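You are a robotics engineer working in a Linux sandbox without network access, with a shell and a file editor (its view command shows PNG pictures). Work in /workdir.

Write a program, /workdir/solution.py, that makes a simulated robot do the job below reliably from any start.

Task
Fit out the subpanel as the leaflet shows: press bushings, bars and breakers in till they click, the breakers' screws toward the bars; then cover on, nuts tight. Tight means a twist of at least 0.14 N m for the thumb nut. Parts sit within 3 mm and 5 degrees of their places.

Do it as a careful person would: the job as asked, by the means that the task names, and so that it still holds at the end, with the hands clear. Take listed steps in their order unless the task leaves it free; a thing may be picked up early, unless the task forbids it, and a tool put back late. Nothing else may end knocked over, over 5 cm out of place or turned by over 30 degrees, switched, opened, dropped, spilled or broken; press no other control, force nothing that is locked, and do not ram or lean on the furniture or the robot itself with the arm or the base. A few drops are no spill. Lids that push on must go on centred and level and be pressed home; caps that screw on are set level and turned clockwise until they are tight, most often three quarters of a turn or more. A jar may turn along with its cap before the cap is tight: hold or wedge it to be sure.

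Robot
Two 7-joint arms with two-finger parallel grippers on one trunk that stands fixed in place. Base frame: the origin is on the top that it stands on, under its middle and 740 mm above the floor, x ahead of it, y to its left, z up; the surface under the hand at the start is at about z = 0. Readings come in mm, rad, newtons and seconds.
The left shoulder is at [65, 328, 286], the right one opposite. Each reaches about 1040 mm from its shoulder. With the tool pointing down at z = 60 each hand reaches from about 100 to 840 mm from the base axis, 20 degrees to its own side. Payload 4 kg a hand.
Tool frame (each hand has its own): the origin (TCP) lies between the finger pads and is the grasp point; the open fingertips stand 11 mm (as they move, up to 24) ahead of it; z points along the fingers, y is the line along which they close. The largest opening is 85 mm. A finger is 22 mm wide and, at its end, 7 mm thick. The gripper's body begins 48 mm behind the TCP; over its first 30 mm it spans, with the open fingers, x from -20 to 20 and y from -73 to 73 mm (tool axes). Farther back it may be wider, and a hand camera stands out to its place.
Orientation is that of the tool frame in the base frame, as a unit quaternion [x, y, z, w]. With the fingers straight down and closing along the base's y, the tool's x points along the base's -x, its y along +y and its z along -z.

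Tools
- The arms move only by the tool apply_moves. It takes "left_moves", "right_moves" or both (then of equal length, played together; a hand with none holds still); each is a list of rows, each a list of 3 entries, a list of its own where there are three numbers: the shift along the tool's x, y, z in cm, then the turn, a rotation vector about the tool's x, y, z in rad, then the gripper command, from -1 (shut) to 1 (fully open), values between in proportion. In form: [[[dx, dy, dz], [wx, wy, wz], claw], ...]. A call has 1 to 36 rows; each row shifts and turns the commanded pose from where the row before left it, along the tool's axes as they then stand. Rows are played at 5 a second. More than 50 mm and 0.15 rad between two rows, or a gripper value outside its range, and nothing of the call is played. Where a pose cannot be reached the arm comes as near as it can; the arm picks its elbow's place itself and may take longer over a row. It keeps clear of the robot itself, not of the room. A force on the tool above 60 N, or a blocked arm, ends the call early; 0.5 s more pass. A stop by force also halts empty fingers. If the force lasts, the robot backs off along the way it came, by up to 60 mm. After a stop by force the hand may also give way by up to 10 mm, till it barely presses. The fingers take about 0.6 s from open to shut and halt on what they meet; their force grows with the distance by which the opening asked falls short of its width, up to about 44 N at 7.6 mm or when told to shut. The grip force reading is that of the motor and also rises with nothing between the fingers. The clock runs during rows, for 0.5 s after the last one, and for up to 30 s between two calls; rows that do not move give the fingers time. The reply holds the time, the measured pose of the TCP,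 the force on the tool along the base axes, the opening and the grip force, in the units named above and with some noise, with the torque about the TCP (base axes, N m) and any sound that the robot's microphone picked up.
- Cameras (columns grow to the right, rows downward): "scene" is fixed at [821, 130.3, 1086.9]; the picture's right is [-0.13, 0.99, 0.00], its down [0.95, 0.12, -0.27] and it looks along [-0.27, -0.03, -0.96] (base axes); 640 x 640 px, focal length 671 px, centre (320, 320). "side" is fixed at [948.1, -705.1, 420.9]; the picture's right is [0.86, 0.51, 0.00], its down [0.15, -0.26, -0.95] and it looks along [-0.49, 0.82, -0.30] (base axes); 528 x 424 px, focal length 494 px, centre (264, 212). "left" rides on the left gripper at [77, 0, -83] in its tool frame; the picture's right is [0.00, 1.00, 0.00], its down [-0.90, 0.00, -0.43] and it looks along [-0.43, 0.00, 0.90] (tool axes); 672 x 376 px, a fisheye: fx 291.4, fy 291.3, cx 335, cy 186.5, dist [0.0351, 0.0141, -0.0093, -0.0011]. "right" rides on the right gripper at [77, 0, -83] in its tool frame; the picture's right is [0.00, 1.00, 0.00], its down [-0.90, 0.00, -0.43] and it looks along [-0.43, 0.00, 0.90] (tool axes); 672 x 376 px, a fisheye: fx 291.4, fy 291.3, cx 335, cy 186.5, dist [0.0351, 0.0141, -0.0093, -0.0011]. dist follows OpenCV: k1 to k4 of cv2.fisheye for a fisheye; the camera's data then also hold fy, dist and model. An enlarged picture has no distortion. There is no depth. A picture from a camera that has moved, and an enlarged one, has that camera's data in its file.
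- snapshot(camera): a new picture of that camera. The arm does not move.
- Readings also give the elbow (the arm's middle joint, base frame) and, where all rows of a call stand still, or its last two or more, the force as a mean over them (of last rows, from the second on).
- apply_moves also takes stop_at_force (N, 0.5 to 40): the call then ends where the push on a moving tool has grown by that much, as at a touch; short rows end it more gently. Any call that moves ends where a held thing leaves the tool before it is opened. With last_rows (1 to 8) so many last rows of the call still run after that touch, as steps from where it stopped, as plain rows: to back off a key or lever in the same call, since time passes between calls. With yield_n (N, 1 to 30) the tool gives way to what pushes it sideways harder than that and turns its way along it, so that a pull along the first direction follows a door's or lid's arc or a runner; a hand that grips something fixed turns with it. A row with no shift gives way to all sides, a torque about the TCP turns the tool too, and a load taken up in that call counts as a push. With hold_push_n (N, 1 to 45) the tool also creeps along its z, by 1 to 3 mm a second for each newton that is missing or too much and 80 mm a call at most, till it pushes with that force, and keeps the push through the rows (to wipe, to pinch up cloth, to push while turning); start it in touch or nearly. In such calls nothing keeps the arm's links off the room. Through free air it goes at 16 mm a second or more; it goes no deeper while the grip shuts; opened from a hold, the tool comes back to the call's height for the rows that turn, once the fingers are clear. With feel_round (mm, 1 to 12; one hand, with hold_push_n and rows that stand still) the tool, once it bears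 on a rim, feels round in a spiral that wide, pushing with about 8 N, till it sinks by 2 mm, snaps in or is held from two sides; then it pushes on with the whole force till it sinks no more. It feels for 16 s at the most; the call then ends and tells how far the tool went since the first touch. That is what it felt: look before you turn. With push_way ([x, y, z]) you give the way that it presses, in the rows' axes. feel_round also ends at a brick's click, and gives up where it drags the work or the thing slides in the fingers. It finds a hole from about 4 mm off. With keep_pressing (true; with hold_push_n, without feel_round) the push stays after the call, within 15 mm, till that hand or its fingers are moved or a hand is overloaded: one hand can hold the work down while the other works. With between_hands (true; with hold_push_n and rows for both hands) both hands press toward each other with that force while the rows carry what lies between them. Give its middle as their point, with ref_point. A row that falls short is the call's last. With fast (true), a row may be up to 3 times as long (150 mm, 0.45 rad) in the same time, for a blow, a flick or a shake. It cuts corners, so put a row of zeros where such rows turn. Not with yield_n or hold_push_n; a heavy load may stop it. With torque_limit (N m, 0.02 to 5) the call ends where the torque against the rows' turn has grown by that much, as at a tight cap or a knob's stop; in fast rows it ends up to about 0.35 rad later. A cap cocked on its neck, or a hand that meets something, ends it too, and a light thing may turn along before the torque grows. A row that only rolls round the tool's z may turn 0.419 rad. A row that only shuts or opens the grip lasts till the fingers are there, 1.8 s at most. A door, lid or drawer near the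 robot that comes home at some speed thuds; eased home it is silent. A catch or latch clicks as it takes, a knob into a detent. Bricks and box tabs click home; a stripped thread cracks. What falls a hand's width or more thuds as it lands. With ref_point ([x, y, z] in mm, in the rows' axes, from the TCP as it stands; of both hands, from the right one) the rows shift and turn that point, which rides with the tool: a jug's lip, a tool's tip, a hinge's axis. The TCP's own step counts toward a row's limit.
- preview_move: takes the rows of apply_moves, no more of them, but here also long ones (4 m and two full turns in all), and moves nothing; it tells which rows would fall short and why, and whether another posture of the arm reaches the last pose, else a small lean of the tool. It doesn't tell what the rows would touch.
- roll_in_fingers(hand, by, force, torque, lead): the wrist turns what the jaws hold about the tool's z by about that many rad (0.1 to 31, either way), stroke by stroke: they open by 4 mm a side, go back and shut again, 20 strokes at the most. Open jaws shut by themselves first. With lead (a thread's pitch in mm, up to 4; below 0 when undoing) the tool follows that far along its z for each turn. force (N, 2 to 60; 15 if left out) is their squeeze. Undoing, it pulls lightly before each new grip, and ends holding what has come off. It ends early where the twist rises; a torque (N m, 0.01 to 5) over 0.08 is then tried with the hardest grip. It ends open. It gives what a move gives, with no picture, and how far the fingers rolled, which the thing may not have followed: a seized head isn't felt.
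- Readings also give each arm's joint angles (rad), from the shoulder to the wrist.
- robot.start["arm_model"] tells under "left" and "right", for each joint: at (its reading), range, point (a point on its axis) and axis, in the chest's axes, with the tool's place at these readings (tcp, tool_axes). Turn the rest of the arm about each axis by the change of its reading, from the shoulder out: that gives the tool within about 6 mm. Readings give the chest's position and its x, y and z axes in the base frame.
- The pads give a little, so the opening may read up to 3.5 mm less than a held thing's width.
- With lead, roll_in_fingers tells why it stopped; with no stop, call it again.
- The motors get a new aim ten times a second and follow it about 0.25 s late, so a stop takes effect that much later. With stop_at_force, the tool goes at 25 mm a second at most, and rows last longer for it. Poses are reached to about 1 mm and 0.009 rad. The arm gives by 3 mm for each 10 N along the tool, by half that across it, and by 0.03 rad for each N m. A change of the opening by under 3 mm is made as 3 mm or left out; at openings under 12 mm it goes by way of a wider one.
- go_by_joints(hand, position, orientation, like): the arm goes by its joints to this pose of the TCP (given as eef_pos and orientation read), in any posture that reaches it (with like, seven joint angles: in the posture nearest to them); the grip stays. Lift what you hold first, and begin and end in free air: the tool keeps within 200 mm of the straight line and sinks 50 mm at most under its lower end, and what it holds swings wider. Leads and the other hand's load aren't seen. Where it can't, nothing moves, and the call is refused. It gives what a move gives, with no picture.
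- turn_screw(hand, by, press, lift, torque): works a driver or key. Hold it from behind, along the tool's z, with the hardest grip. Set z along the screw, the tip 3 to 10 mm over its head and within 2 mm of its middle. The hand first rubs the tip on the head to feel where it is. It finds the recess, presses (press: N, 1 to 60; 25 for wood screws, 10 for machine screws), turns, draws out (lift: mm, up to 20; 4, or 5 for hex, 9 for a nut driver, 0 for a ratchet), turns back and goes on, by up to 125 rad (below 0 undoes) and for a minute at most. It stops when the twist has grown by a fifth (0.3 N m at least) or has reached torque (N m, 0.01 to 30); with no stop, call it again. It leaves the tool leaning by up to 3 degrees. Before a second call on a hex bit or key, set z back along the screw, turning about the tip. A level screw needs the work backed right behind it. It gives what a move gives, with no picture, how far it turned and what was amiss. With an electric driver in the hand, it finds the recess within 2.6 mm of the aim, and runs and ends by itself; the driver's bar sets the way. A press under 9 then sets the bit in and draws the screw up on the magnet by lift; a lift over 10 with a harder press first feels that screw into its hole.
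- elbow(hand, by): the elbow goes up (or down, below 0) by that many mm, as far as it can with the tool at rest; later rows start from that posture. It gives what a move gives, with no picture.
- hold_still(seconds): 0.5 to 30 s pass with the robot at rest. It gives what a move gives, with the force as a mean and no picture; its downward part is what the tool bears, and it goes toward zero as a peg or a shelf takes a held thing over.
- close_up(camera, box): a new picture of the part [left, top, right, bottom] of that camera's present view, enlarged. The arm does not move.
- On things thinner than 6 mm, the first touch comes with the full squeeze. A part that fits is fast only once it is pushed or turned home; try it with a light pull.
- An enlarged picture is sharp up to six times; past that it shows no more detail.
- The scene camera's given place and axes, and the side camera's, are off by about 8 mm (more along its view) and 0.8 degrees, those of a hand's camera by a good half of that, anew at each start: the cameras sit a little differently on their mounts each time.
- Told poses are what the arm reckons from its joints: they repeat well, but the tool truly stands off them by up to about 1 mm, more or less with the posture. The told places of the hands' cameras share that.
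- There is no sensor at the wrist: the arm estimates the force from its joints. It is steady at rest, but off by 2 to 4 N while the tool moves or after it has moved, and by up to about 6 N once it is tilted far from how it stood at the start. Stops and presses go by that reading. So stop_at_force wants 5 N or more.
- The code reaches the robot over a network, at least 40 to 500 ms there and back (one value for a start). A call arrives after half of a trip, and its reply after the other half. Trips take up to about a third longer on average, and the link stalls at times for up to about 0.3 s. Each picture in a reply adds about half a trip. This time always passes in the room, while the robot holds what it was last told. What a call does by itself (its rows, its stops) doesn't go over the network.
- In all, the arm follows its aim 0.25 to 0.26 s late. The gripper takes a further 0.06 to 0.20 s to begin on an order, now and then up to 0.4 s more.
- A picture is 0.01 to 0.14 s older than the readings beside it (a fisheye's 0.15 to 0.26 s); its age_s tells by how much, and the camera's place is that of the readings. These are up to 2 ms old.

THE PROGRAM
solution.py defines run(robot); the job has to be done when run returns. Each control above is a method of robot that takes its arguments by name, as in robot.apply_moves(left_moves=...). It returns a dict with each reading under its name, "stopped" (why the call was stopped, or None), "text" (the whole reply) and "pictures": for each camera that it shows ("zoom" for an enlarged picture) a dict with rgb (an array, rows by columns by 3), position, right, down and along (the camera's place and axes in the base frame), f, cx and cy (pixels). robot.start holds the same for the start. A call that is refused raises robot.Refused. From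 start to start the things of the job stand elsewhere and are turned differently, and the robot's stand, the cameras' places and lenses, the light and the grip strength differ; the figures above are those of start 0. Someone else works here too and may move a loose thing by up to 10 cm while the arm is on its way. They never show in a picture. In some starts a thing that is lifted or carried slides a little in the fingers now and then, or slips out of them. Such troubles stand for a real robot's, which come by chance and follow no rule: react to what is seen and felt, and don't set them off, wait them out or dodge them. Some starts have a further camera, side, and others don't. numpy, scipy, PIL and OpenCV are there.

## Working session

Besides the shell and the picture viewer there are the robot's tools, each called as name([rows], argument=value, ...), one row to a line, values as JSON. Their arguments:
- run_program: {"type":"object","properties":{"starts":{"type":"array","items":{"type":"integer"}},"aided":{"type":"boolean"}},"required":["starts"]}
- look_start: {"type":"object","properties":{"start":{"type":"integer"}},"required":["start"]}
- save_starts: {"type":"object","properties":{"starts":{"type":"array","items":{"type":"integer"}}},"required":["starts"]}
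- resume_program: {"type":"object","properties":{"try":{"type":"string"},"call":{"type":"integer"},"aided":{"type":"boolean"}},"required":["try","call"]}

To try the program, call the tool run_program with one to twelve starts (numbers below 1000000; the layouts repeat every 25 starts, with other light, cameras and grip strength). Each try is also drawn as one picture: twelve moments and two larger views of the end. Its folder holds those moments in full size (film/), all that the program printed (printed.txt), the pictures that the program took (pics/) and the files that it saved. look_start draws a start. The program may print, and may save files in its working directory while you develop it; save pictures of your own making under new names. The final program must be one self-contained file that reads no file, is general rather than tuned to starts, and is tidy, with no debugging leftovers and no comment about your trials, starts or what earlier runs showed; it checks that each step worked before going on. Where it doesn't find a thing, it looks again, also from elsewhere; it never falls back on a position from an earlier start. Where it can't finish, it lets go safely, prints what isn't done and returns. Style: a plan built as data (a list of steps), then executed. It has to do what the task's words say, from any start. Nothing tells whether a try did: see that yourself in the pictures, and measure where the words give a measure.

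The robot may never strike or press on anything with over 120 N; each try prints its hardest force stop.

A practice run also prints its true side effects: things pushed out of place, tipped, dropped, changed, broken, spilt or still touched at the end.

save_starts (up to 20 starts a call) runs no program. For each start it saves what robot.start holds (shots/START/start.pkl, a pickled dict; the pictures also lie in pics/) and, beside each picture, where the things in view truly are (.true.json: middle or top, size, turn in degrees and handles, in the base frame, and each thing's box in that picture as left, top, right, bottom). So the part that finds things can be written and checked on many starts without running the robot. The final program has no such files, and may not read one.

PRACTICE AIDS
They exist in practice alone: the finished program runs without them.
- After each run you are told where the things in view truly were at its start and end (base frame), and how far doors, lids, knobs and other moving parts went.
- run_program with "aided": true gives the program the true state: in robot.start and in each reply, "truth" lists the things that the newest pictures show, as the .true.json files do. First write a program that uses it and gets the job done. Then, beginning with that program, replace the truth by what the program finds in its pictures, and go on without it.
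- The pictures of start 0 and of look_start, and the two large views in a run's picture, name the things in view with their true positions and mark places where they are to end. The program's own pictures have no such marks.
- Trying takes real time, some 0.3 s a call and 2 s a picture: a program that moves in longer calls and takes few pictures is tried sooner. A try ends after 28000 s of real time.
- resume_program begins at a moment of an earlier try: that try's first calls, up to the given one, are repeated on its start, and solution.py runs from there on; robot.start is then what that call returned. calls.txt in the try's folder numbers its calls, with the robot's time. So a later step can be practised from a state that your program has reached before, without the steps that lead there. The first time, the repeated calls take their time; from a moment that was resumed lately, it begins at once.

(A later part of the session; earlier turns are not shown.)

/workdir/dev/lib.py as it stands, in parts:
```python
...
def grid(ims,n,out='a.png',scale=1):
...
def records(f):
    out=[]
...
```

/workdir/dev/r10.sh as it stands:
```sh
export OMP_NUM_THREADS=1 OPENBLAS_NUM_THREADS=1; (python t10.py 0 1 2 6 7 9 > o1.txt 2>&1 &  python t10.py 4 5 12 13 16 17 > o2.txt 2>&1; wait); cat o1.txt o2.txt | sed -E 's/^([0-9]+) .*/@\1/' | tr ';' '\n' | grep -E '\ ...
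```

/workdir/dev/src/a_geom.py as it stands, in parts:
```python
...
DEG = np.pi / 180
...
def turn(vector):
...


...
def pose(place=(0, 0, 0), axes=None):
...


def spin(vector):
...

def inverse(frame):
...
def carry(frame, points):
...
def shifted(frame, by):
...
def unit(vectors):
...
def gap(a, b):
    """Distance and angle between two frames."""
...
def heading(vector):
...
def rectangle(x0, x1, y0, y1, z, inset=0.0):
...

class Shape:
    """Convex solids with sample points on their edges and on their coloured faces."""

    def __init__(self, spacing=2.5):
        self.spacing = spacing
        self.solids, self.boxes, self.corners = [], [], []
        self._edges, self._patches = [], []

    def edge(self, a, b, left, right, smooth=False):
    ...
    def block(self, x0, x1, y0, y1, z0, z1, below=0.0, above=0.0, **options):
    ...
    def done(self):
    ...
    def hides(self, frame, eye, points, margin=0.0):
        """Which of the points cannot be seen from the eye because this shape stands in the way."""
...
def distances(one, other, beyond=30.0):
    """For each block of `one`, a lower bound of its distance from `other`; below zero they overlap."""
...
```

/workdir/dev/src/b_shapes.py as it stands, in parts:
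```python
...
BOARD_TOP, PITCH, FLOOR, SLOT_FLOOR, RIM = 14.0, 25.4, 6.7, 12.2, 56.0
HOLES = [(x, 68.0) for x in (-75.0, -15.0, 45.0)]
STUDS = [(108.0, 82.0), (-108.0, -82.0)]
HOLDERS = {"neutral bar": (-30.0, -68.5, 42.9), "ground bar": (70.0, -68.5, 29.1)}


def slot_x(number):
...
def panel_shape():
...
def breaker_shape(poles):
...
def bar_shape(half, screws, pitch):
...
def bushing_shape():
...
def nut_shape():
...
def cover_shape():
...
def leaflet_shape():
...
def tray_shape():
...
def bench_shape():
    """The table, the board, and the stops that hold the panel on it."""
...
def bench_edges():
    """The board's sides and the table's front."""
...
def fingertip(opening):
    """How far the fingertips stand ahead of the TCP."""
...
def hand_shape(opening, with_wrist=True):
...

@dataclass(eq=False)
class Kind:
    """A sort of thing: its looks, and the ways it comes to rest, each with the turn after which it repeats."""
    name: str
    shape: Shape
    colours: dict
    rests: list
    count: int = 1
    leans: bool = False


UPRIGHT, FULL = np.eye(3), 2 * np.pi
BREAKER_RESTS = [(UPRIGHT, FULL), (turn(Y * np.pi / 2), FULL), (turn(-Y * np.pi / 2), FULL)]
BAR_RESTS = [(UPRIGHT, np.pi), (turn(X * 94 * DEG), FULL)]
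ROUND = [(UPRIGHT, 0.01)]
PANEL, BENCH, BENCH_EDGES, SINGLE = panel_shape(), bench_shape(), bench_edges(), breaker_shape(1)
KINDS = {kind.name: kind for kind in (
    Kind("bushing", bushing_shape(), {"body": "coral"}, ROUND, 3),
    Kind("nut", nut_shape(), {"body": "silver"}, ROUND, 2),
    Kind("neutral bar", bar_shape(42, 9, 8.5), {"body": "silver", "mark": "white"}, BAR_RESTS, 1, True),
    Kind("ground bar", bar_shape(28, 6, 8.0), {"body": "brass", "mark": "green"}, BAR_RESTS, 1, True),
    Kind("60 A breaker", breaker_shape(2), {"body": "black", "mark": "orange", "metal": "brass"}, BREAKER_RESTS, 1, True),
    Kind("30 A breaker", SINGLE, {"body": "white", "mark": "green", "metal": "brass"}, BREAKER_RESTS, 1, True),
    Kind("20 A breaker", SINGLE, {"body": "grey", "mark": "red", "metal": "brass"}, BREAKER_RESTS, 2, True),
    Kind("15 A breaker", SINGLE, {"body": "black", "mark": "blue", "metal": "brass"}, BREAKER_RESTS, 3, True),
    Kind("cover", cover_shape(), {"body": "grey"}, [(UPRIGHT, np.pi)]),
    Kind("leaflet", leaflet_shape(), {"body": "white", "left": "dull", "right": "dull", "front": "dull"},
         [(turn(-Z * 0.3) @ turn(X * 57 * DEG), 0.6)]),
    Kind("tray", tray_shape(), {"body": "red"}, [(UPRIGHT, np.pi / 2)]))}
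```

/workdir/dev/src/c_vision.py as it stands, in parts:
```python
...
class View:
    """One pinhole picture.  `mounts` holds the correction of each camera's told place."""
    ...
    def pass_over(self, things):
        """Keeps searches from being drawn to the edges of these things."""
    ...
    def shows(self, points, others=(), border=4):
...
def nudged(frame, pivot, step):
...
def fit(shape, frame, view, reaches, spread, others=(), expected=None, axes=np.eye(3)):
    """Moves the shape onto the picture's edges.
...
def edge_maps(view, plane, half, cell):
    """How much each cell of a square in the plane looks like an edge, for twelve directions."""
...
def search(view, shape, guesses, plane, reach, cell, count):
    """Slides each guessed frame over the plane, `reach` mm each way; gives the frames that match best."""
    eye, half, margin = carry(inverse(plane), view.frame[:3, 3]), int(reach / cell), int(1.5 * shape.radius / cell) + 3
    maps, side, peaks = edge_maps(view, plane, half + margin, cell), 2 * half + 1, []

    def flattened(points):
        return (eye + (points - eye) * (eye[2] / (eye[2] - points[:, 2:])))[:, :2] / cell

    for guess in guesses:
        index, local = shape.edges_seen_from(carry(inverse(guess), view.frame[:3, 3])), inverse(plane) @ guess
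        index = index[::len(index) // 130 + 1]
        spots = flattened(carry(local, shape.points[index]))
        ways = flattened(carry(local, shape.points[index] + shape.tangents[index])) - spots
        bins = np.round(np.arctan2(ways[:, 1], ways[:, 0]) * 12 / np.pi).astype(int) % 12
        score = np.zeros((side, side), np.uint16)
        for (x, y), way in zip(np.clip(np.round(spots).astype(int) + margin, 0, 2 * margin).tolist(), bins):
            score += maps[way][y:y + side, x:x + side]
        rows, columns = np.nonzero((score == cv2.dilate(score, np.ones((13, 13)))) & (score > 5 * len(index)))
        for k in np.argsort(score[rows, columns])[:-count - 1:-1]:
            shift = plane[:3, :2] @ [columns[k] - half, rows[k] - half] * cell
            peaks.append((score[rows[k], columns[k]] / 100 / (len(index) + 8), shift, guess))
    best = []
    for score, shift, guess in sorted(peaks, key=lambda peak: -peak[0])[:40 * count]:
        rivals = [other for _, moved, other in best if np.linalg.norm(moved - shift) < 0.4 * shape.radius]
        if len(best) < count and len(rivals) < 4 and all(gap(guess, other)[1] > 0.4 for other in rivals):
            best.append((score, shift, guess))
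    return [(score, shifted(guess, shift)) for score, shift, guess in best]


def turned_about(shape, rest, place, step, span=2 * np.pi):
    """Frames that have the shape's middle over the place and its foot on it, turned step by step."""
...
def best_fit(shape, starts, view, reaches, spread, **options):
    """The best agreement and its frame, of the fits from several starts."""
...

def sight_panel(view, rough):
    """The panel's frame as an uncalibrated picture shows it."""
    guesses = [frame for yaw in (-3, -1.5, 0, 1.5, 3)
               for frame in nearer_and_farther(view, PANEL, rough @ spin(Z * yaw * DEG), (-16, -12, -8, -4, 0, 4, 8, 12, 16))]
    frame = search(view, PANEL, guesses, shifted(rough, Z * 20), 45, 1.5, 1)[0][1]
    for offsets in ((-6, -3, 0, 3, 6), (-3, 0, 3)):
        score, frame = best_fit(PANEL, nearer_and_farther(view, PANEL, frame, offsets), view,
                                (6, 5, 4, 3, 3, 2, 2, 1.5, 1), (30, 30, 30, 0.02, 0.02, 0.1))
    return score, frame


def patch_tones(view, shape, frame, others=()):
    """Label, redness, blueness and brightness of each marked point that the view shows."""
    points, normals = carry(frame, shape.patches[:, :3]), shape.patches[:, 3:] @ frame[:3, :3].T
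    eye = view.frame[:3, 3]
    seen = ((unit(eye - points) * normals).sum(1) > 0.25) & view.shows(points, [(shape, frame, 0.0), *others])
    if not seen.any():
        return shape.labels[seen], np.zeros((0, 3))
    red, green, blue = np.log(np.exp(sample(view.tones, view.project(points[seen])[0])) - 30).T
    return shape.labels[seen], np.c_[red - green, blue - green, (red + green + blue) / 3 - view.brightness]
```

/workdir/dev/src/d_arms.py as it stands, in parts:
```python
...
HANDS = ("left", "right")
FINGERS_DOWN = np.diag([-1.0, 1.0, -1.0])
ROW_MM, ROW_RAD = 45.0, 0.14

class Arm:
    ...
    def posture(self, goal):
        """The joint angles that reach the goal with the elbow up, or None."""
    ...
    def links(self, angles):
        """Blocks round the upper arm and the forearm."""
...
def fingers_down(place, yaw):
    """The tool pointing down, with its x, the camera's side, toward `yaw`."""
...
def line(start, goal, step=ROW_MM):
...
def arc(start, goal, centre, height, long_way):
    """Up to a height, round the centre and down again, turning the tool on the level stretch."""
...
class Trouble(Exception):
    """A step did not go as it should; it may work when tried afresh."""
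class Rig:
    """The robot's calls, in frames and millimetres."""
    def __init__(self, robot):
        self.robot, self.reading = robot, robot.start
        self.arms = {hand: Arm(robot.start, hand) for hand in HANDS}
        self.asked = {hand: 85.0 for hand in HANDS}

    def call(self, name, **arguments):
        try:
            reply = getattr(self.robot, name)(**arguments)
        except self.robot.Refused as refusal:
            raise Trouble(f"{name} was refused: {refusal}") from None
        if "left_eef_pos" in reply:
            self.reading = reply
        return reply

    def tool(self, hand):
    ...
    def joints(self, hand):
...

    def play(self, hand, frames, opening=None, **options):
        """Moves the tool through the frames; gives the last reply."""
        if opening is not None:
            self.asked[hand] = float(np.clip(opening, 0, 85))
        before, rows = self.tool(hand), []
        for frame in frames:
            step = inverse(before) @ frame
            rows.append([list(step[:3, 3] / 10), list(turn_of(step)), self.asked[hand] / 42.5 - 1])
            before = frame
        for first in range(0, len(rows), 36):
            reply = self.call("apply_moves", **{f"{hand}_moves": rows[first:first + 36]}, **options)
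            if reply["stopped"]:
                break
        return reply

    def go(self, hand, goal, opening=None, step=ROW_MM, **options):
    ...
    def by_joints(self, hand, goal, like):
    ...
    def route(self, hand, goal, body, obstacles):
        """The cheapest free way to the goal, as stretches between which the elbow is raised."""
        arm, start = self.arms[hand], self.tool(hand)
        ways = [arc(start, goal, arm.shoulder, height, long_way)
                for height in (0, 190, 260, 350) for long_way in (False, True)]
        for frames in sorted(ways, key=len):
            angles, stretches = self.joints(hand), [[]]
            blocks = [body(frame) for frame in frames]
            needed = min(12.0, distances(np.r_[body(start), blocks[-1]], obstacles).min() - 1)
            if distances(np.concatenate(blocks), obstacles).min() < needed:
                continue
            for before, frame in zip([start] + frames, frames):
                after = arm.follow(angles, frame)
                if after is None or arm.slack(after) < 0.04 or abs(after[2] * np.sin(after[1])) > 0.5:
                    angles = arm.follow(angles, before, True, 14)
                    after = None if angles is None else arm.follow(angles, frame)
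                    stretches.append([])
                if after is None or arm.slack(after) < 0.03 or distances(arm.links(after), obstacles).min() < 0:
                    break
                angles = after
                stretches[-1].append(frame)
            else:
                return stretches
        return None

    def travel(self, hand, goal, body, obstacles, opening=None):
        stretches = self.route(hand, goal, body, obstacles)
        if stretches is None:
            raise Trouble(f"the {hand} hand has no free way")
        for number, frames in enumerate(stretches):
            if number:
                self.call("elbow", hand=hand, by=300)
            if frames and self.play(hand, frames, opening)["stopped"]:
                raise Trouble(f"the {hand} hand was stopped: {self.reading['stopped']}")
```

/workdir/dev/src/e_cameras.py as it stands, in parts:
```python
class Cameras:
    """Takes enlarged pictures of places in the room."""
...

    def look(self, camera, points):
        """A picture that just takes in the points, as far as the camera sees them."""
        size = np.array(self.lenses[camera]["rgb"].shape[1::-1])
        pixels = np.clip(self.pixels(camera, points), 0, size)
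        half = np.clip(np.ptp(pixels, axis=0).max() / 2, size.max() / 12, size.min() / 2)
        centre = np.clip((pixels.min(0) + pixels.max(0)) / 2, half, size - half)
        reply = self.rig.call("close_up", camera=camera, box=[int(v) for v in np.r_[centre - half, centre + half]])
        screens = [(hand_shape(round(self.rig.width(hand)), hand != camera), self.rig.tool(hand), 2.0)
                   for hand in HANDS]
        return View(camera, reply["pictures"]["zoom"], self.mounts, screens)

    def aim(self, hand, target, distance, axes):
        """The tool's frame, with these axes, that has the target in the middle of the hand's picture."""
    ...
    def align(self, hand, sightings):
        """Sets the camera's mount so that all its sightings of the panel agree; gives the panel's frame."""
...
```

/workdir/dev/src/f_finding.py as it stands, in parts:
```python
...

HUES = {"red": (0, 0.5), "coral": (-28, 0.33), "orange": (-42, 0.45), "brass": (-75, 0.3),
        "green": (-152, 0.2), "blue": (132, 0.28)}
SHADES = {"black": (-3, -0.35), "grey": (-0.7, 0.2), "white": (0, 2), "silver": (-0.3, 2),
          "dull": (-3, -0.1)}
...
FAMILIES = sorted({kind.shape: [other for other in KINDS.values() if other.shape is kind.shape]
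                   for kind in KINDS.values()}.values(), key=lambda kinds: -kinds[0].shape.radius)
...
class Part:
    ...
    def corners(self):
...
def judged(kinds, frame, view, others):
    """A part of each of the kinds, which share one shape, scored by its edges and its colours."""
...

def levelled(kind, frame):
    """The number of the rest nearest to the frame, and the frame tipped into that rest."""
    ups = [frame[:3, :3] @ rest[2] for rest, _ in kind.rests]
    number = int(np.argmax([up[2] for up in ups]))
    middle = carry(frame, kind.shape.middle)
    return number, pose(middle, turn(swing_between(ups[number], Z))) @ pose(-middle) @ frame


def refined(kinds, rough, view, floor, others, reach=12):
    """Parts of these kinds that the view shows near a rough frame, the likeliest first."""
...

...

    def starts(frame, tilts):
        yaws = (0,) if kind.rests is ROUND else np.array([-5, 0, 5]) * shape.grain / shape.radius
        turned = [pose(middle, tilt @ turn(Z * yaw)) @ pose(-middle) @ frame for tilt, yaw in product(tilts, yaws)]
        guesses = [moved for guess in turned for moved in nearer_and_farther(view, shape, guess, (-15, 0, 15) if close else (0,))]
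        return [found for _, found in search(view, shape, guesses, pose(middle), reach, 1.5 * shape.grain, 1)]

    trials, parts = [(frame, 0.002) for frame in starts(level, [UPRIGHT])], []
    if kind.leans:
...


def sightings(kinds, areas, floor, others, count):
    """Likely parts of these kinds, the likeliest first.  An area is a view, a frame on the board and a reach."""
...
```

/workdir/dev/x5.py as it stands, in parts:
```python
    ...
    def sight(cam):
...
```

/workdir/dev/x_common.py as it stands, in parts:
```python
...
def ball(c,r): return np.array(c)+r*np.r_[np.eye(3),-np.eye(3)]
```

View /workdir/dev/a.png

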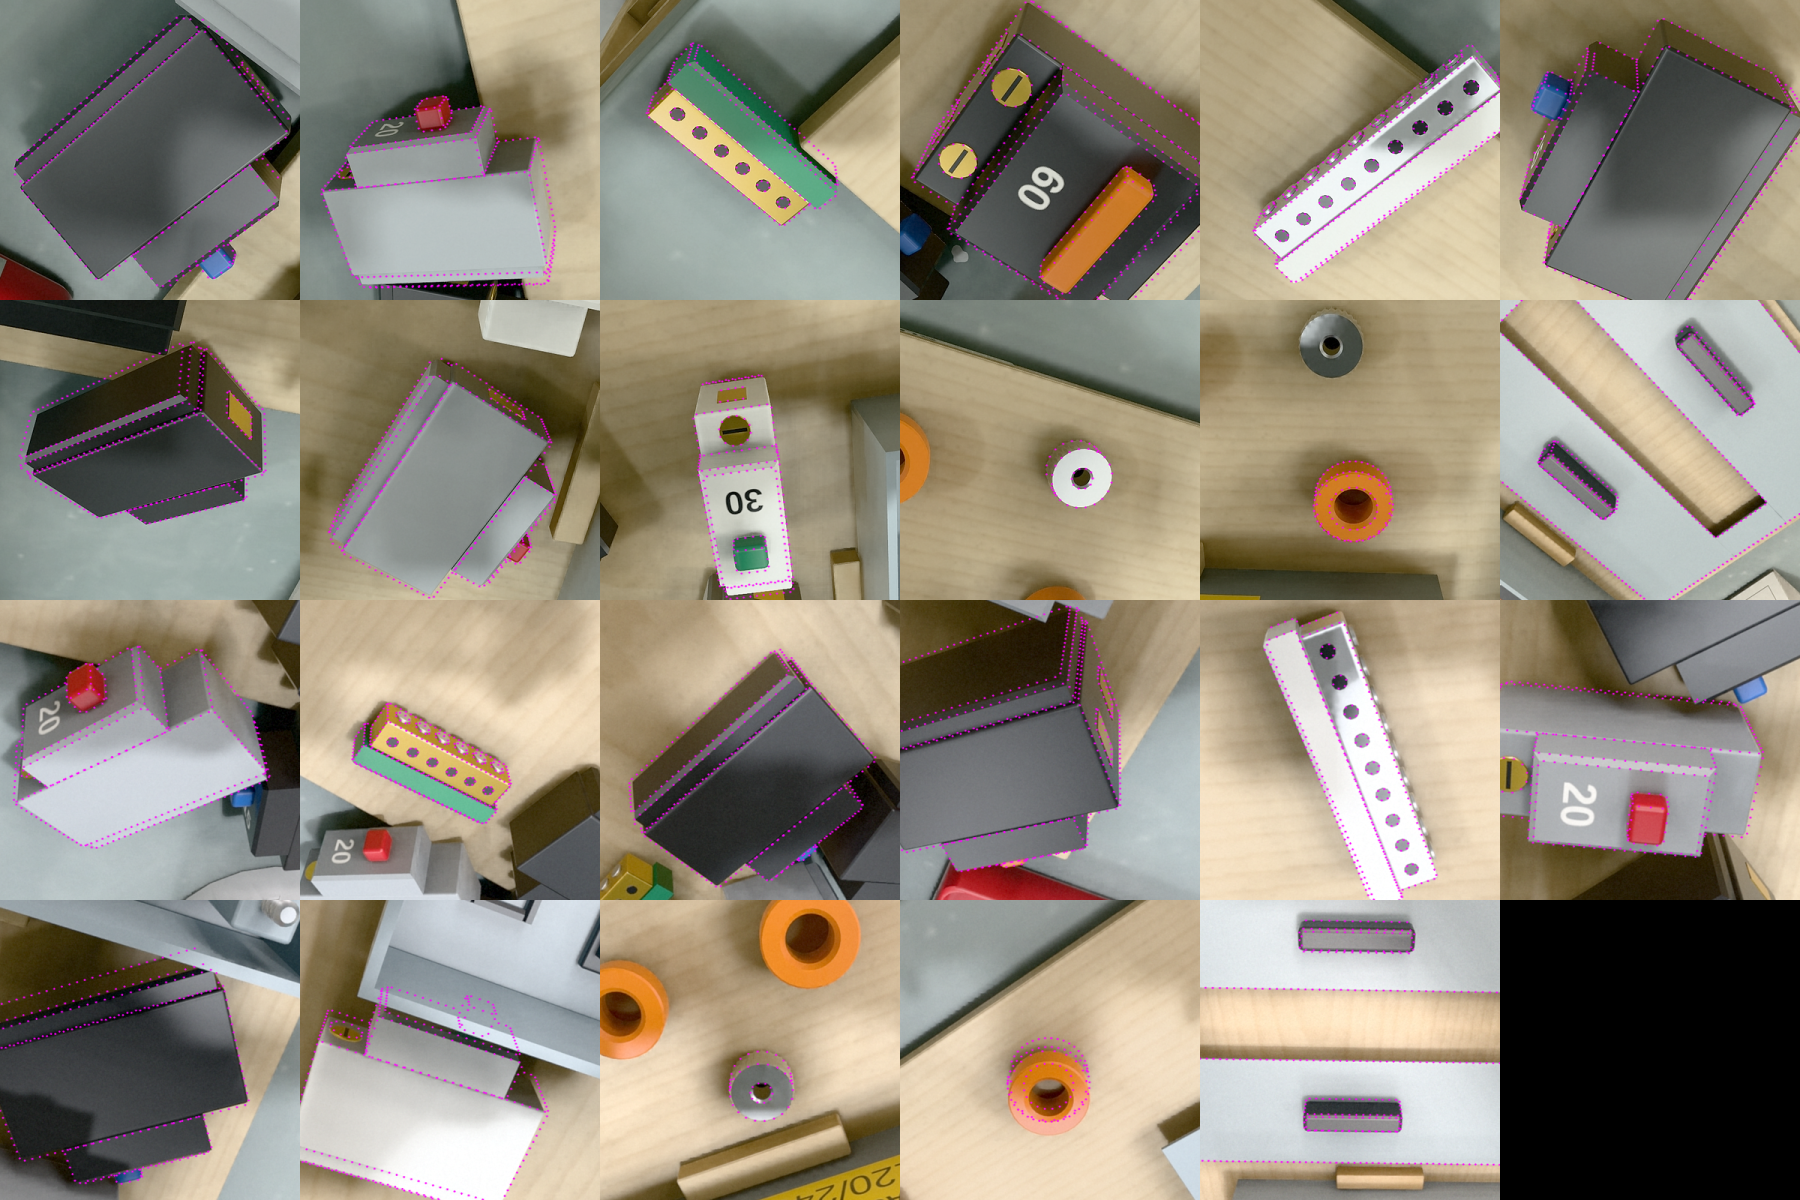

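```bash
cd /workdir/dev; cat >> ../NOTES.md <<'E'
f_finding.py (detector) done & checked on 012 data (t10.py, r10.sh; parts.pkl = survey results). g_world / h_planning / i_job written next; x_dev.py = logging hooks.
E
python - <<'E'
s=open('src/b_shapes.py').read()
a=s.index('@dataclass(eq=False)\nclass Kind')
s=s[:a]+'''@dataclass(eq=False)
class Clamp:
    """Two faces that the fingers can take, the point between them, and how far the tips may pass that point."""
    axis: np.ndarray
    width: float
    centre: tuple
    depth: float
    seats: bool = False


def breaker_clamps(half):
    clamps = [Clamp(Y, 44, (x, 0, 51), 6, True) for x in (0, 2.5)]
    for x in (half - 10, 10 - half):
        clamps += [Clamp(Y, 72, (x, 0, 22), 10), Clamp(Z, 58, (x, -12, 29), 8)]
        clamps += [Clamp(Z, 44, (x, y, 22), 8) for y in (-35, 35)]
    return clamps + [Clamp(X, 2 * half, (0, y, 29), 10) for y in (-22, 0, 22)]


def bar_clamps(half):
    clamps = [Clamp(Y, 12.2, (0, 0, 15), 4, True)] + [Clamp(X, 2 * half, (0, 0, 7), 4)] * (half < 38)
    for x in (half - 10, 0, 10 - half):
        clamps += [Clamp(Z, 21, (x, 0, 10.5), 4), Clamp(Y, 14, (x, 0, 5), 4)]
    return clamps + [Clamp(Y, 12.2, (x, 0, 15), 4) for x in (half - 14, 14 - half)]


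@dataclass(eq=False)
class Kind:
    """A sort of thing.

    rests: the ways it comes to lie, the upright one first, each with the turn after which it repeats.
    turns: how many turns about its z leave it the same.
    """
    name: str
    shape: Shape
    colours: dict
    rests: list
    count: int = 1
    clamps: list = field(default_factory=list)
    turns: int = 1
    leans: bool = False

    @property
    def symmetries(self):
        return [spin(Z * FULL * k / self.turns) for k in range(self.turns)]


def breaker(name, shape, body, toggle, count):
    rests = [(UPRIGHT, FULL), (turn(Y * np.pi / 2), FULL), (turn(-Y * np.pi / 2), FULL)]
    return Kind(name, shape, {"body": body, "mark": toggle, "metal": "brass"}, rests, count,
                breaker_clamps(shape.high[0]), leans=True)


def bar(name, shape, body, base):
    return Kind(name, shape, {"body": body, "mark": base}, [(UPRIGHT, np.pi), (turn(X * 94 * DEG), FULL)], 1,
                bar_clamps(shape.high[0]), 2, True)


UPRIGHT, FULL = np.eye(3), 2 * np.pi
BENCH, BENCH_EDGES, SINGLE = bench_shape(), bench_edges(), breaker_shape(1)
PANEL = Kind("panel", panel_shape(), {"mark": "coral"}, [(UPRIGHT, FULL)])
KINDS = {kind.name: kind for kind in (
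    Kind("bushing", bushing_shape(), {"body": "coral"}, [(UPRIGHT, 0.01)], 3, [Clamp(Y, 28, (0, 0, 11), 4, True)], 24),
    Kind("nut", nut_shape(), {"body": "silver"}, [(UPRIGHT, 0.01)], 2, [Clamp(Y, 20.4, (0, 0, 6), 3, True)], 24),
    bar("neutral bar", bar_shape(42, 9, 8.5), "silver", "white"),
    bar("ground bar", bar_shape(28, 6, 8.0), "brass", "green"),
    breaker("60 A breaker", breaker_shape(2), "black", "orange", 1),
    breaker("30 A breaker", SINGLE, "white", "green", 1),
    breaker("20 A breaker", SINGLE, "grey", "red", 2),
    breaker("15 A breaker", SINGLE, "black", "blue", 3),
    Kind("cover", cover_shape(), {"body": "grey"}, [(UPRIGHT, np.pi)], 1,
         [Clamp(Y, 12, (0, y, 11), 7.5, True) for y in (-56, 56)], 2),
    Kind("leaflet", leaflet_shape(), {"body": "white", "left": "dull", "right": "dull", "front": "dull"},
         [(turn(-Z * 0.3) @ turn(X * 57 * DEG), 0.6)]),
    Kind("tray", tray_shape(), {"body": "red"}, [(UPRIGHT, np.pi / 2)]))}
'''
s=s.replace('''HOLDERS = {"neutral bar": (-30.0, -68.5, 42.9), "ground bar": (70.0, -68.5, 29.1)}
''','''HOLDERS = {"neutral bar": (-30.0, -68.7), "ground bar": (70.0, -68.7)}
''')
open('src/b_shapes.py','w').write(s)

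s=open('src/c_vision.py').read()
a=s.index('def sight_panel'); b=s.index('def patch_tones')
s=s[:a]+s[a:b].replace('PANEL','PANEL.shape')+s[b:]
s=s.replace("cv2.dilate(score, np.ones((13, 13)))","cv2.dilate(score, window)").replace('''    maps, side, peaks = edge_maps(view, plane, half + margin, cell), 2 * half + 1, []
''','''    maps, side, peaks = edge_maps(view, plane, half + margin, cell), 2 * half + 1, []
    window = np.ones((2 * min(6, int(0.2 * shape.radius / cell) + 1) + 1,) * 2)
''')
open('src/c_vision.py','w').write(s)

s=open('src/f_finding.py').read()
s=s.replace('"coral": (-28, 0.33)','"coral": (-33, 0.33)').replace('"silver": (-0.3, 2)','"silver": (-0.6, 2)')
s=s.replace("yaws = (0,) if kind.rests is ROUND else","yaws = (0,) if kind.turns > 2 else")
s=s.replace('''    def starts(frame, tilts):''','''    def starts(frame, tilts, count=1):''').replace("reach, 1.5 * shape.grain, 1)]","reach, 1.5 * shape.grain, count)]")
s=s.replace("for frame in starts(level, [UPRIGHT])], []","for frame in starts(level, [UPRIGHT]) + [level] * close], []")
s=s.replace("def starts(frame, tilts, count=1):","def starts(frame, tilts):").replace("reach, 1.5 * shape.grain, count)]","reach, 1.5 * shape.grain, 1)]")
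s=s.replace('''def levelled(kind, frame):''','''def family(kind):
    return next(kinds for kinds in FAMILIES if kind in kinds)


def likeliest(parts, before):
    """The best of the parts, where one like the earlier sighting is given the benefit of the doubt."""
    return max(parts, key=lambda part: part.score * (1.2 if part.kind is before.kind else 1)
               * (1.1 if gap(part.frame, before.frame)[1] < 1 else 1))


def levelled(kind, frame):''')
open('src/f_finding.py','w').write(s)

s=open('src/a_geom.py').read()
s=s.replace('''class Shape:''','''def ball(centre, radius):
    return centre + radius * np.r_[np.eye(3), -np.eye(3)]


def backed(tool, by):
    return tool @ pose(-Z * by)


def tilt_of(tool):
    """How far the fingers point from straight down."""
    return np.arccos(np.clip(-tool[2, 2], -1, 1))


class Shape:''')
open('src/a_geom.py','w').write(s)

s=open('src/d_arms.py').read()
s=s.replace('''            blocks = [body(frame) for frame in frames]
            needed = min(12.0, distances(np.r_[body(start), blocks[-1]], obstacles).min() - 1)
            if distances(np.concatenate(blocks), obstacles).min() < needed:
                continue
''','''            checked = (frame for before, after in zip([start] + frames, frames) for frame in line(before, after, 25))
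            if any(distances(body(frame), obstacles).min() < needed for frame in checked):
                continue
''')
s=s.replace('''        ways = [arc(start, goal, arm.shoulder, height, long_way)
                for height in (0, 190, 260, 350) for long_way in (False, True)]
''','''        needed = min(25.0, distances(np.r_[body(start), body(goal)], obstacles).min() - 2)
        ways = [arc(start, goal, arm.shoulder, height, long_way)
                for height in (0, 190, 260, 350) for long_way in (False, True)]
''')
a=s.index('    def travel(self')
s=s[:a]+'''    def travel(self, hand, goal, body, obstacles, opening=None):
        """Takes a free way to the goal; failing that, the arm changes its posture high above the bench."""
        stretches = self.route(hand, goal, body, obstacles)
        if stretches is None:
            start, high = (shifted(frame, Z * (HIGH + 30 - frame[2, 3])) for frame in (self.tool(hand), goal))
            like = self.arms[hand].posture(high)
            if like is None:
                raise Trouble(f"the {hand} hand has no free way")
            self.sure(self.go(hand, start))
            self.sure(self.by_joints(hand, high, like))
            stretches = self.route(hand, goal, body, obstacles)
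            if stretches is None:
                raise Trouble(f"the {hand} hand has no free way down")
        for number, frames in enumerate(stretches):
            if number:
                self.call("elbow", hand=hand, by=300)
            if frames:
                self.sure(self.play(hand, frames, opening))
        self.settle(hand, goal, 3.0)

    def settle(self, hand, goal, within=0.4):
        """Corrects what the tool still stands off the goal."""
        for _ in range(3):
            distance, angle = gap(self.tool(hand), goal)
            if max(distance, 100 * angle) < within:
                return
            self.sure(self.go(hand, goal))
        if gap(self.tool(hand), goal)[0] > within + 2:
            raise Trouble(f"the {hand} hand does not reach its aim")

    @staticmethod
    def sure(reply):
        if reply["stopped"]:
            raise Trouble(reply["stopped"])
'''
s=s.replace("ROW_MM, ROW_RAD = 45.0, 0.14","ROW_MM, ROW_RAD, HIGH = 45.0, 0.14, 350.0")
s=s.replace('''        self.asked = {hand: 85.0 for hand in HANDS}
''','''        self.asked, self.clicks = {hand: 85.0 for hand in HANDS}, 0
''').replace('''            self.reading = reply
''','''            self.reading = reply
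            self.clicks += "snap" in reply["text"].partition("heard")[2]
''')
s=s.replace('''    def play(self, hand''','''    def blocks(self, hand):
        return np.r_[hand_shape(round(self.width(hand))).blocks(self.tool(hand)), self.arms[hand].links(self.joints(hand))]

    def play(self, hand''')
s=s.replace('''FINGERS_DOWN = ''','''OTHER = {"left": "right", "right": "left"}
SIDE = {"left": 1, "right": -1}
FINGERS_DOWN = ''',1)
open('src/d_arms.py','w').write(s)
s=open('src/e_cameras.py').read()
s='''# ---------------------------------------------------------------- the cameras

'''+s
s=s.replace('''    def look(self, camera, points):''','''    def overview(self):
        return View("scene", self.rig.call("snapshot", camera="scene")["pictures"]["scene"], self.mounts)

    def look(self, camera, points):''')
open('src/e_cameras.py','w').write(s)
E
cat > src/g_world.py <<'E'
# ---------------------------------------------------------------- what is known of the bench

TILE = 118.0
NEAR_TILES = list(product((-270, -50, 170, 390), (-155, 70)))
FAR_TILES = [(x, y) for x, y in product((-490, -270, -50, 170, 390, 610), (-155, 70, 295)) if (x, y) not in NEAR_TILES]


class World:
    """The panel, the parts that are in it and the things that lie about."""

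    def __init__(self, rig, cameras):
        self.rig, self.cameras = rig, cameras
        self.bench = self.panel = None
        self.loose, self.ghosts, self.seats = [], [], []
        stand = Shape(1e3).block(-65, 65, -65, 65, 0, 900)
        for x, y, _ in (arm.shoulder for arm in rig.arms.values()):
            stand.block(x - 50, x + 50, y - 50, y + 50, 0, 190)
        self.stand = stand.done().blocks(np.eye(4))

    def things(self, without=None):
        seated = [Part(kind, self.panel @ seat) for kind, seat in self.seats]
        return [Part(PANEL, self.panel)] + seated + [part for part in self.loose if part is not without]

    def screens(self, without=None):
        return [thing.screen for thing in self.things(without)]

    def obstacles(self, without=None):
        """Blocks round everything; the bench is set a little lower, since fingertips work close above it."""
        if self.bench is None:
            return np.r_[self.stand, BENCH.blocks(pose(Z * 280))]
        blocks = [self.stand, BENCH.blocks(shifted(self.bench, -Z * 1.5))]
        for thing in self.things(without):
            blocks.append(thing.blocks)
            blocks[-1][:, 3:6] += 12 * (thing.kind.name == "leaflet")
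        return np.concatenate(blocks)

    def floor(self, kind, point):
        """The height at which a thing of this kind would lie there."""
        x, y, _ = carry(inverse(self.bench), point)
        if kind.name == "leaflet" or not (abs(x) < 360 and -220 < y < 120):
            return 0.0
        if abs(x) < 122 and abs(y) < 97:
            covered = any(seated.name == "cover" for seated, _ in self.seats)
            return BOARD_TOP + (RIM + 2 if covered else SLOT_FLOOR if abs(y) < 40 else FLOOR)
        return BOARD_TOP + 12 * (kind.name == "cover")

    def missing(self, kind):
        return kind.count - sum(thing.kind is kind for thing in self.things())

    def admit(self, parts, least):
        """Takes on those of the parts that are likely enough, still missing and not within another thing."""
        for part in parts:
            part.score *= 0.75 ** sum(np.linalg.norm(part.middle - ghost) < 15 for ghost in self.ghosts)
        for part in sorted(parts, key=lambda part: -part.score):
            if part.score > least and self.missing(part.kind) > 0 and all(
                    part.distance(thing) > -6 for thing in self.things() if part.kind.name != "leaflet"):
                self.loose.append(part)

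    def find(self, families, areas, least, in_panel=False):
        """Searches the areas for what is missing of these families, large things first."""
        for kinds in families:
            kinds = [kind for kind in kinds if self.missing(kind) > 0]
            if kinds:
                chosen, screens = areas(kinds[0]), self.screens()
                for view, _, _ in chosen:
                    view.pass_over(screens[in_panel:] + [(edge, self.bench, 0) for edge in BENCH_EDGES])
                count = 4 + 3 * sum(map(self.missing, kinds)) + 16 * in_panel
                self.admit(sightings(kinds, chosen, self.floor, screens, count), least)

    def survey(self, wanted):
        """Brings the list of loose things up to date from the scene camera; the arms must be out of its way."""
        overview = lru_cache(None)(self.cameras.overview)

        @lru_cache(None)
        def tile(x, y):
            return self.cameras.look("scene", carry(self.bench, rectangle(x, x, y, y, 20, -TILE - 47)))

        def view_of(kind, x, y):
            return overview() if kind.shape.radius > 80 else tile(x, y)

        def areas(tiles):
            return lambda kind: [(view_of(kind, x, y), self.bench @ pose((x, y, 0)), TILE) for x, y in (
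                NEAR_TILES + FAR_TILES if kind.shape.radius > 80 else tiles)]

        earlier = []
        for part in self.loose:
            place = carry(inverse(self.bench), part.middle)[:2]
            view = view_of(part.kind, *min(NEAR_TILES + FAR_TILES, key=lambda centre: np.abs(place - centre).max()))
            earlier.append(self.checked(part, view))
        self.loose = []
        self.admit(earlier, 0.4)
        for least in (0.52, 0.42, 0.32):
            self.find(FAMILIES, areas(NEAR_TILES), least)
        if not any(part.kind is wanted and part.score > 0.42 for part in self.loose):
            doubtful = [part for part in self.loose if part.kind is wanted]
            self.loose = [part for part in self.loose if part.kind is not wanted]
            self.find([[wanted]], areas(FAR_TILES), 0.42)
            self.find([[wanted]], lambda kind: [(view_of(kind, 0, 0), self.bench, TILE)], 0.42, True)
            self.admit(doubtful, 0)

    def checked(self, part, view):
        """The part with its score in a new scene picture; it keeps its frame unless it has shifted."""
        shape, screens = part.kind.shape, self.screens(part)
        if view.shows(part.corners + Z * 3, screens).mean() < 0.25:
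            return part
        frame = fit(shape, part.frame, view, np.multiply((4, 3, 2, 2, 1.5), shape.grain), (4, 4, 0.5, 0.02, 0.02, 0.05), screens)
        seen = judged([part.kind], frame, view, screens)[0]
        if np.linalg.norm(seen.middle - part.middle) < 3:
            seen.frame = part.frame
        return seen

    def inspect(self, hand, target):
        """Measures the target and its neighbours with the hand's camera."""
        view = self.cameras.look(hand, ball(target.middle, target.kind.shape.radius + 45))
        neighbours = [part for part in self.loose if part is not target and part.kind.leans and part.distance(target) < 28]
        for part in [target] + neighbours:
            found = refined(family(part.kind), part.frame, view, self.floor, self.screens(part), 14 if part is target else 6)
            best = likeliest(found, part)
            if best.score > (0.33 if part is target else 0.5):
                part.kind, part.frame, part.score = best.kind, best.frame, best.score
            elif part is target:
                self.forget(target)
                raise Trouble(f"the {target.kind.name} is not where it was seen")

    def forget(self, part):
        self.loose.remove(part)
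        self.ghosts.append(part.middle)

    def measure_panel(self, hand, screens=()):
        """Sets the panel's frame to what this hand's camera shows."""
        view = self.cameras.look(hand, carry(self.panel, PANEL.shape.corners))
        score, frame = best_fit(PANEL.shape, [self.panel @ pose(step) for step in ball(0 * Z, 2.5)[[0, 1, 3, 4]]], view,
                                (4, 3, 3, 2, 1.5, 1.5, 1, 1), (5, 5, 2, 0.003, 0.003, 0.02), expected=self.panel,
                                others=self.screens()[1:] + list(screens))
        if score < 0.45:
            raise Trouble("the panel is not seen clearly")
        self.panel = frame
E
cat > src/h_planning.py <<'E'
# ---------------------------------------------------------------- choosing grips

LOOK_BACK, HOVER, STANDOFF, STEEPEST = 90.0, 70.0, 50.0, 48 * DEG


@dataclass(eq=False)
class Grip:
    """The tool's frame in the frame of the part that it holds."""
    kind: Kind
    frame: np.ndarray
    width: float
    seats: bool
    cost: float = 0.0

    def hand(self, tool, wider=0.0):
        return hand_shape(round(min(85, self.width + wider), 1)).blocks(tool)

    def part(self, tool):
        return Part(self.kind, tool @ inverse(self.frame))

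    def body(self, tool):
        return np.r_[self.hand(tool), self.part(tool).blocks]


@lru_cache(None)
def grips(kind):
    """Every way to take a part of this kind without touching it elsewhere."""
    found, solid = [], kind.shape.blocks(np.eye(4))
    for clamp, step, side, back in product(kind.clamps, range(24), (1, -1), (0, 2.5, 5)):
        approach = turn(clamp.axis * step * 15 * DEG) @ (X if clamp.axis[2] else -Z)
        place = clamp.centre + approach * (clamp.depth - back - fingertip(clamp.width))
        frame = pose(place, np.c_[np.cross(side * clamp.axis, approach), side * clamp.axis, approach])
        grip = Grip(kind, frame, clamp.width, clamp.seats, 0.4 * back + 0.3 * min(step % 6, -step % 6))
        if distances(grip.hand(frame, 2), solid, 1).min() > -0.3:
            found.append(grip)
    return found


@dataclass(eq=False)
class Move:
    """Where a hand is to go with a grip, and how wide it opens there."""
    cost: float
    hand: str
    tool: np.ndarray
    grip: Grip
    wider: float = 0.0
    part: Part = None
    taker: Grip = None

    @property
    def opening(self):
        return min(85.0, self.grip.width + self.wider)


def cheapest(options, judge, limit=np.inf):
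    """The best move of options that come as a least cost and the judge's arguments."""
    best = None
    for least, *arguments in sorted(options, key=lambda option: option[0]):
        if least >= (best.cost if best else limit):
            break
        move = judge(*arguments)
        if move:
            move.cost += least
            best = move if best is None or move.cost < best.cost else best
    return best


def tightness(room, wanted):
    return 3 * max(0.0, 1 - room / wanted) ** 2


class Planner:
    """Plans how a part gets to its seat, for the bench as it now stands.  `failures` are tool frames to avoid."""

    def __init__(self, rig, world, step, failures):
        self.rig, self.world, self.step, self.failures = rig, world, step, failures
        self.obstacles = world.obstacles()
        self.seating, self.handing, self.setting_down, self.free_spots = (
            lru_cache(None)(method) for method in (self.seating, self.handing, self.setting_down, self.free_spots))

    def strain(self, hand, *tools):
        """The cost of the arm's postures for these frames, the first of which is where it works."""
        arm, slack = self.rig.arms[hand], 1.0
        for tool in tools:
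            angles = arm.posture(tool)
            if angles is None or arm.slack(angles) < 0.12 or distances(arm.links(angles), self.obstacles, 10).min() < 10:
                return None
            slack = min(slack, arm.slack(angles))
        failed = sum(distance < 15 and angle < 0.4 for distance, angle in (gap(tools[0], tool) for tool in self.failures))
        return tightness(slack, 0.6) + 3 * failed

    def detour(self, hand, tool):
        distance, angle = gap(self.rig.tool(hand), tool)
        return 0.001 * distance + 0.15 * angle + 0.6 * (distance > 130 or angle > 0.2)

    def lowering(self, hand, grip, tool, obstacles, least):
        """The move that brings a held part straight down to the tool's frame and lets it go, or None."""
        for wider in (10, 6):
            stations = [grip.hand(shifted(tool, Z * up), more) for up in (0, 15, 35) for more in (0, wider)]
            room = distances(np.concatenate(stations), obstacles, 4).min()
            if room > (1.5 if wider > 6 else least):
                strain = self.strain(hand, tool, shifted(tool, Z * HOVER))
                return None if strain is None else Move(strain + tightness(room, 4), hand, tool, grip, wider)
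        return None

    def seating(self, hand, grip):
        if not grip.seats or grip.kind is not self.step.kind or tilt_of(grip.frame) > self.step.steepest:
            return None
        tools = [self.world.panel @ self.step.seat @ same @ grip.frame for same in grip.kind.symmetries]
        return cheapest([(6 * tilt_of(tool) + self.detour(hand, tool), tool) for tool in tools],
                        lambda tool: self.lowering(hand, grip, tool, self.obstacles, 0.0))

    def handing(self, hand, grip):
        """The move that offers the part to the other hand, which can then seat it; or None."""
        def judge(taker):
            given = [grip.hand(grip.frame)] + [grip.hand(backed(grip.frame, back), 12) for back in (0, 25)]
            taken = [taker.hand(taker.frame)] + [taker.hand(backed(taker.frame, back), 14) for back in (0, 25, STANDOFF)]
            room = min(distances(given[0], np.concatenate(taken), 10).min(), distances(np.concatenate(given), taken[0], 10).min())
            seating = self.seating(OTHER[hand], taker) if room > 2.5 else None
            move = self.meeting(hand, grip, taker) if seating else None
            if move:
                move.cost += seating.cost + tightness(room, 10)
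            return move

        if grip.kind is not self.step.kind:
            return None
        return cheapest([(taker.cost, taker) for taker in grips(grip.kind) if taker.seats and taker.frame[2, 2] < -0.9
                         and taker.frame[:3, 2] @ grip.frame[:3, 2] < 0.55], judge)

    def meeting(self, hand, grip, taker):
        """Where two hands with these grips can meet, low over the board and beside the panel."""
        across = unit(grip.frame[:3, 2] - taker.frame[:3, 2])
        down = unit(grip.frame[:3, 2] + taker.frame[:3, 2] + 1e-3 * np.cross(across, taker.frame[:3, 1]))
        down = unit(down - across * (down @ across))

        def judge(place, yaw):
            way = turn(Z * yaw) @ Y * -SIDE[hand]
            frame = pose(place, np.c_[-Z, way, np.cross(-Z, way)] @ np.c_[down, across, np.cross(down, across)].T)
            giver, receiver = (frame @ pose(-grip.kind.shape.middle) @ each.frame for each in (grip, taker))
            if distances(np.r_[grip.body(giver), taker.hand(receiver, 14)], self.obstacles, 20).min() < 20:
                return None
            strains = (self.strain(hand, giver, backed(giver, 70)), self.strain(OTHER[hand], receiver, backed(receiver, STANDOFF)))
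            return None if None in strains else Move(sum(strains), hand, giver, grip, 12, taker=taker)

        places = [(cost + rise / 100, carry(self.world.bench, (x, y, 120 + rise))) for rise in (0, 50) for cost, x, y in (
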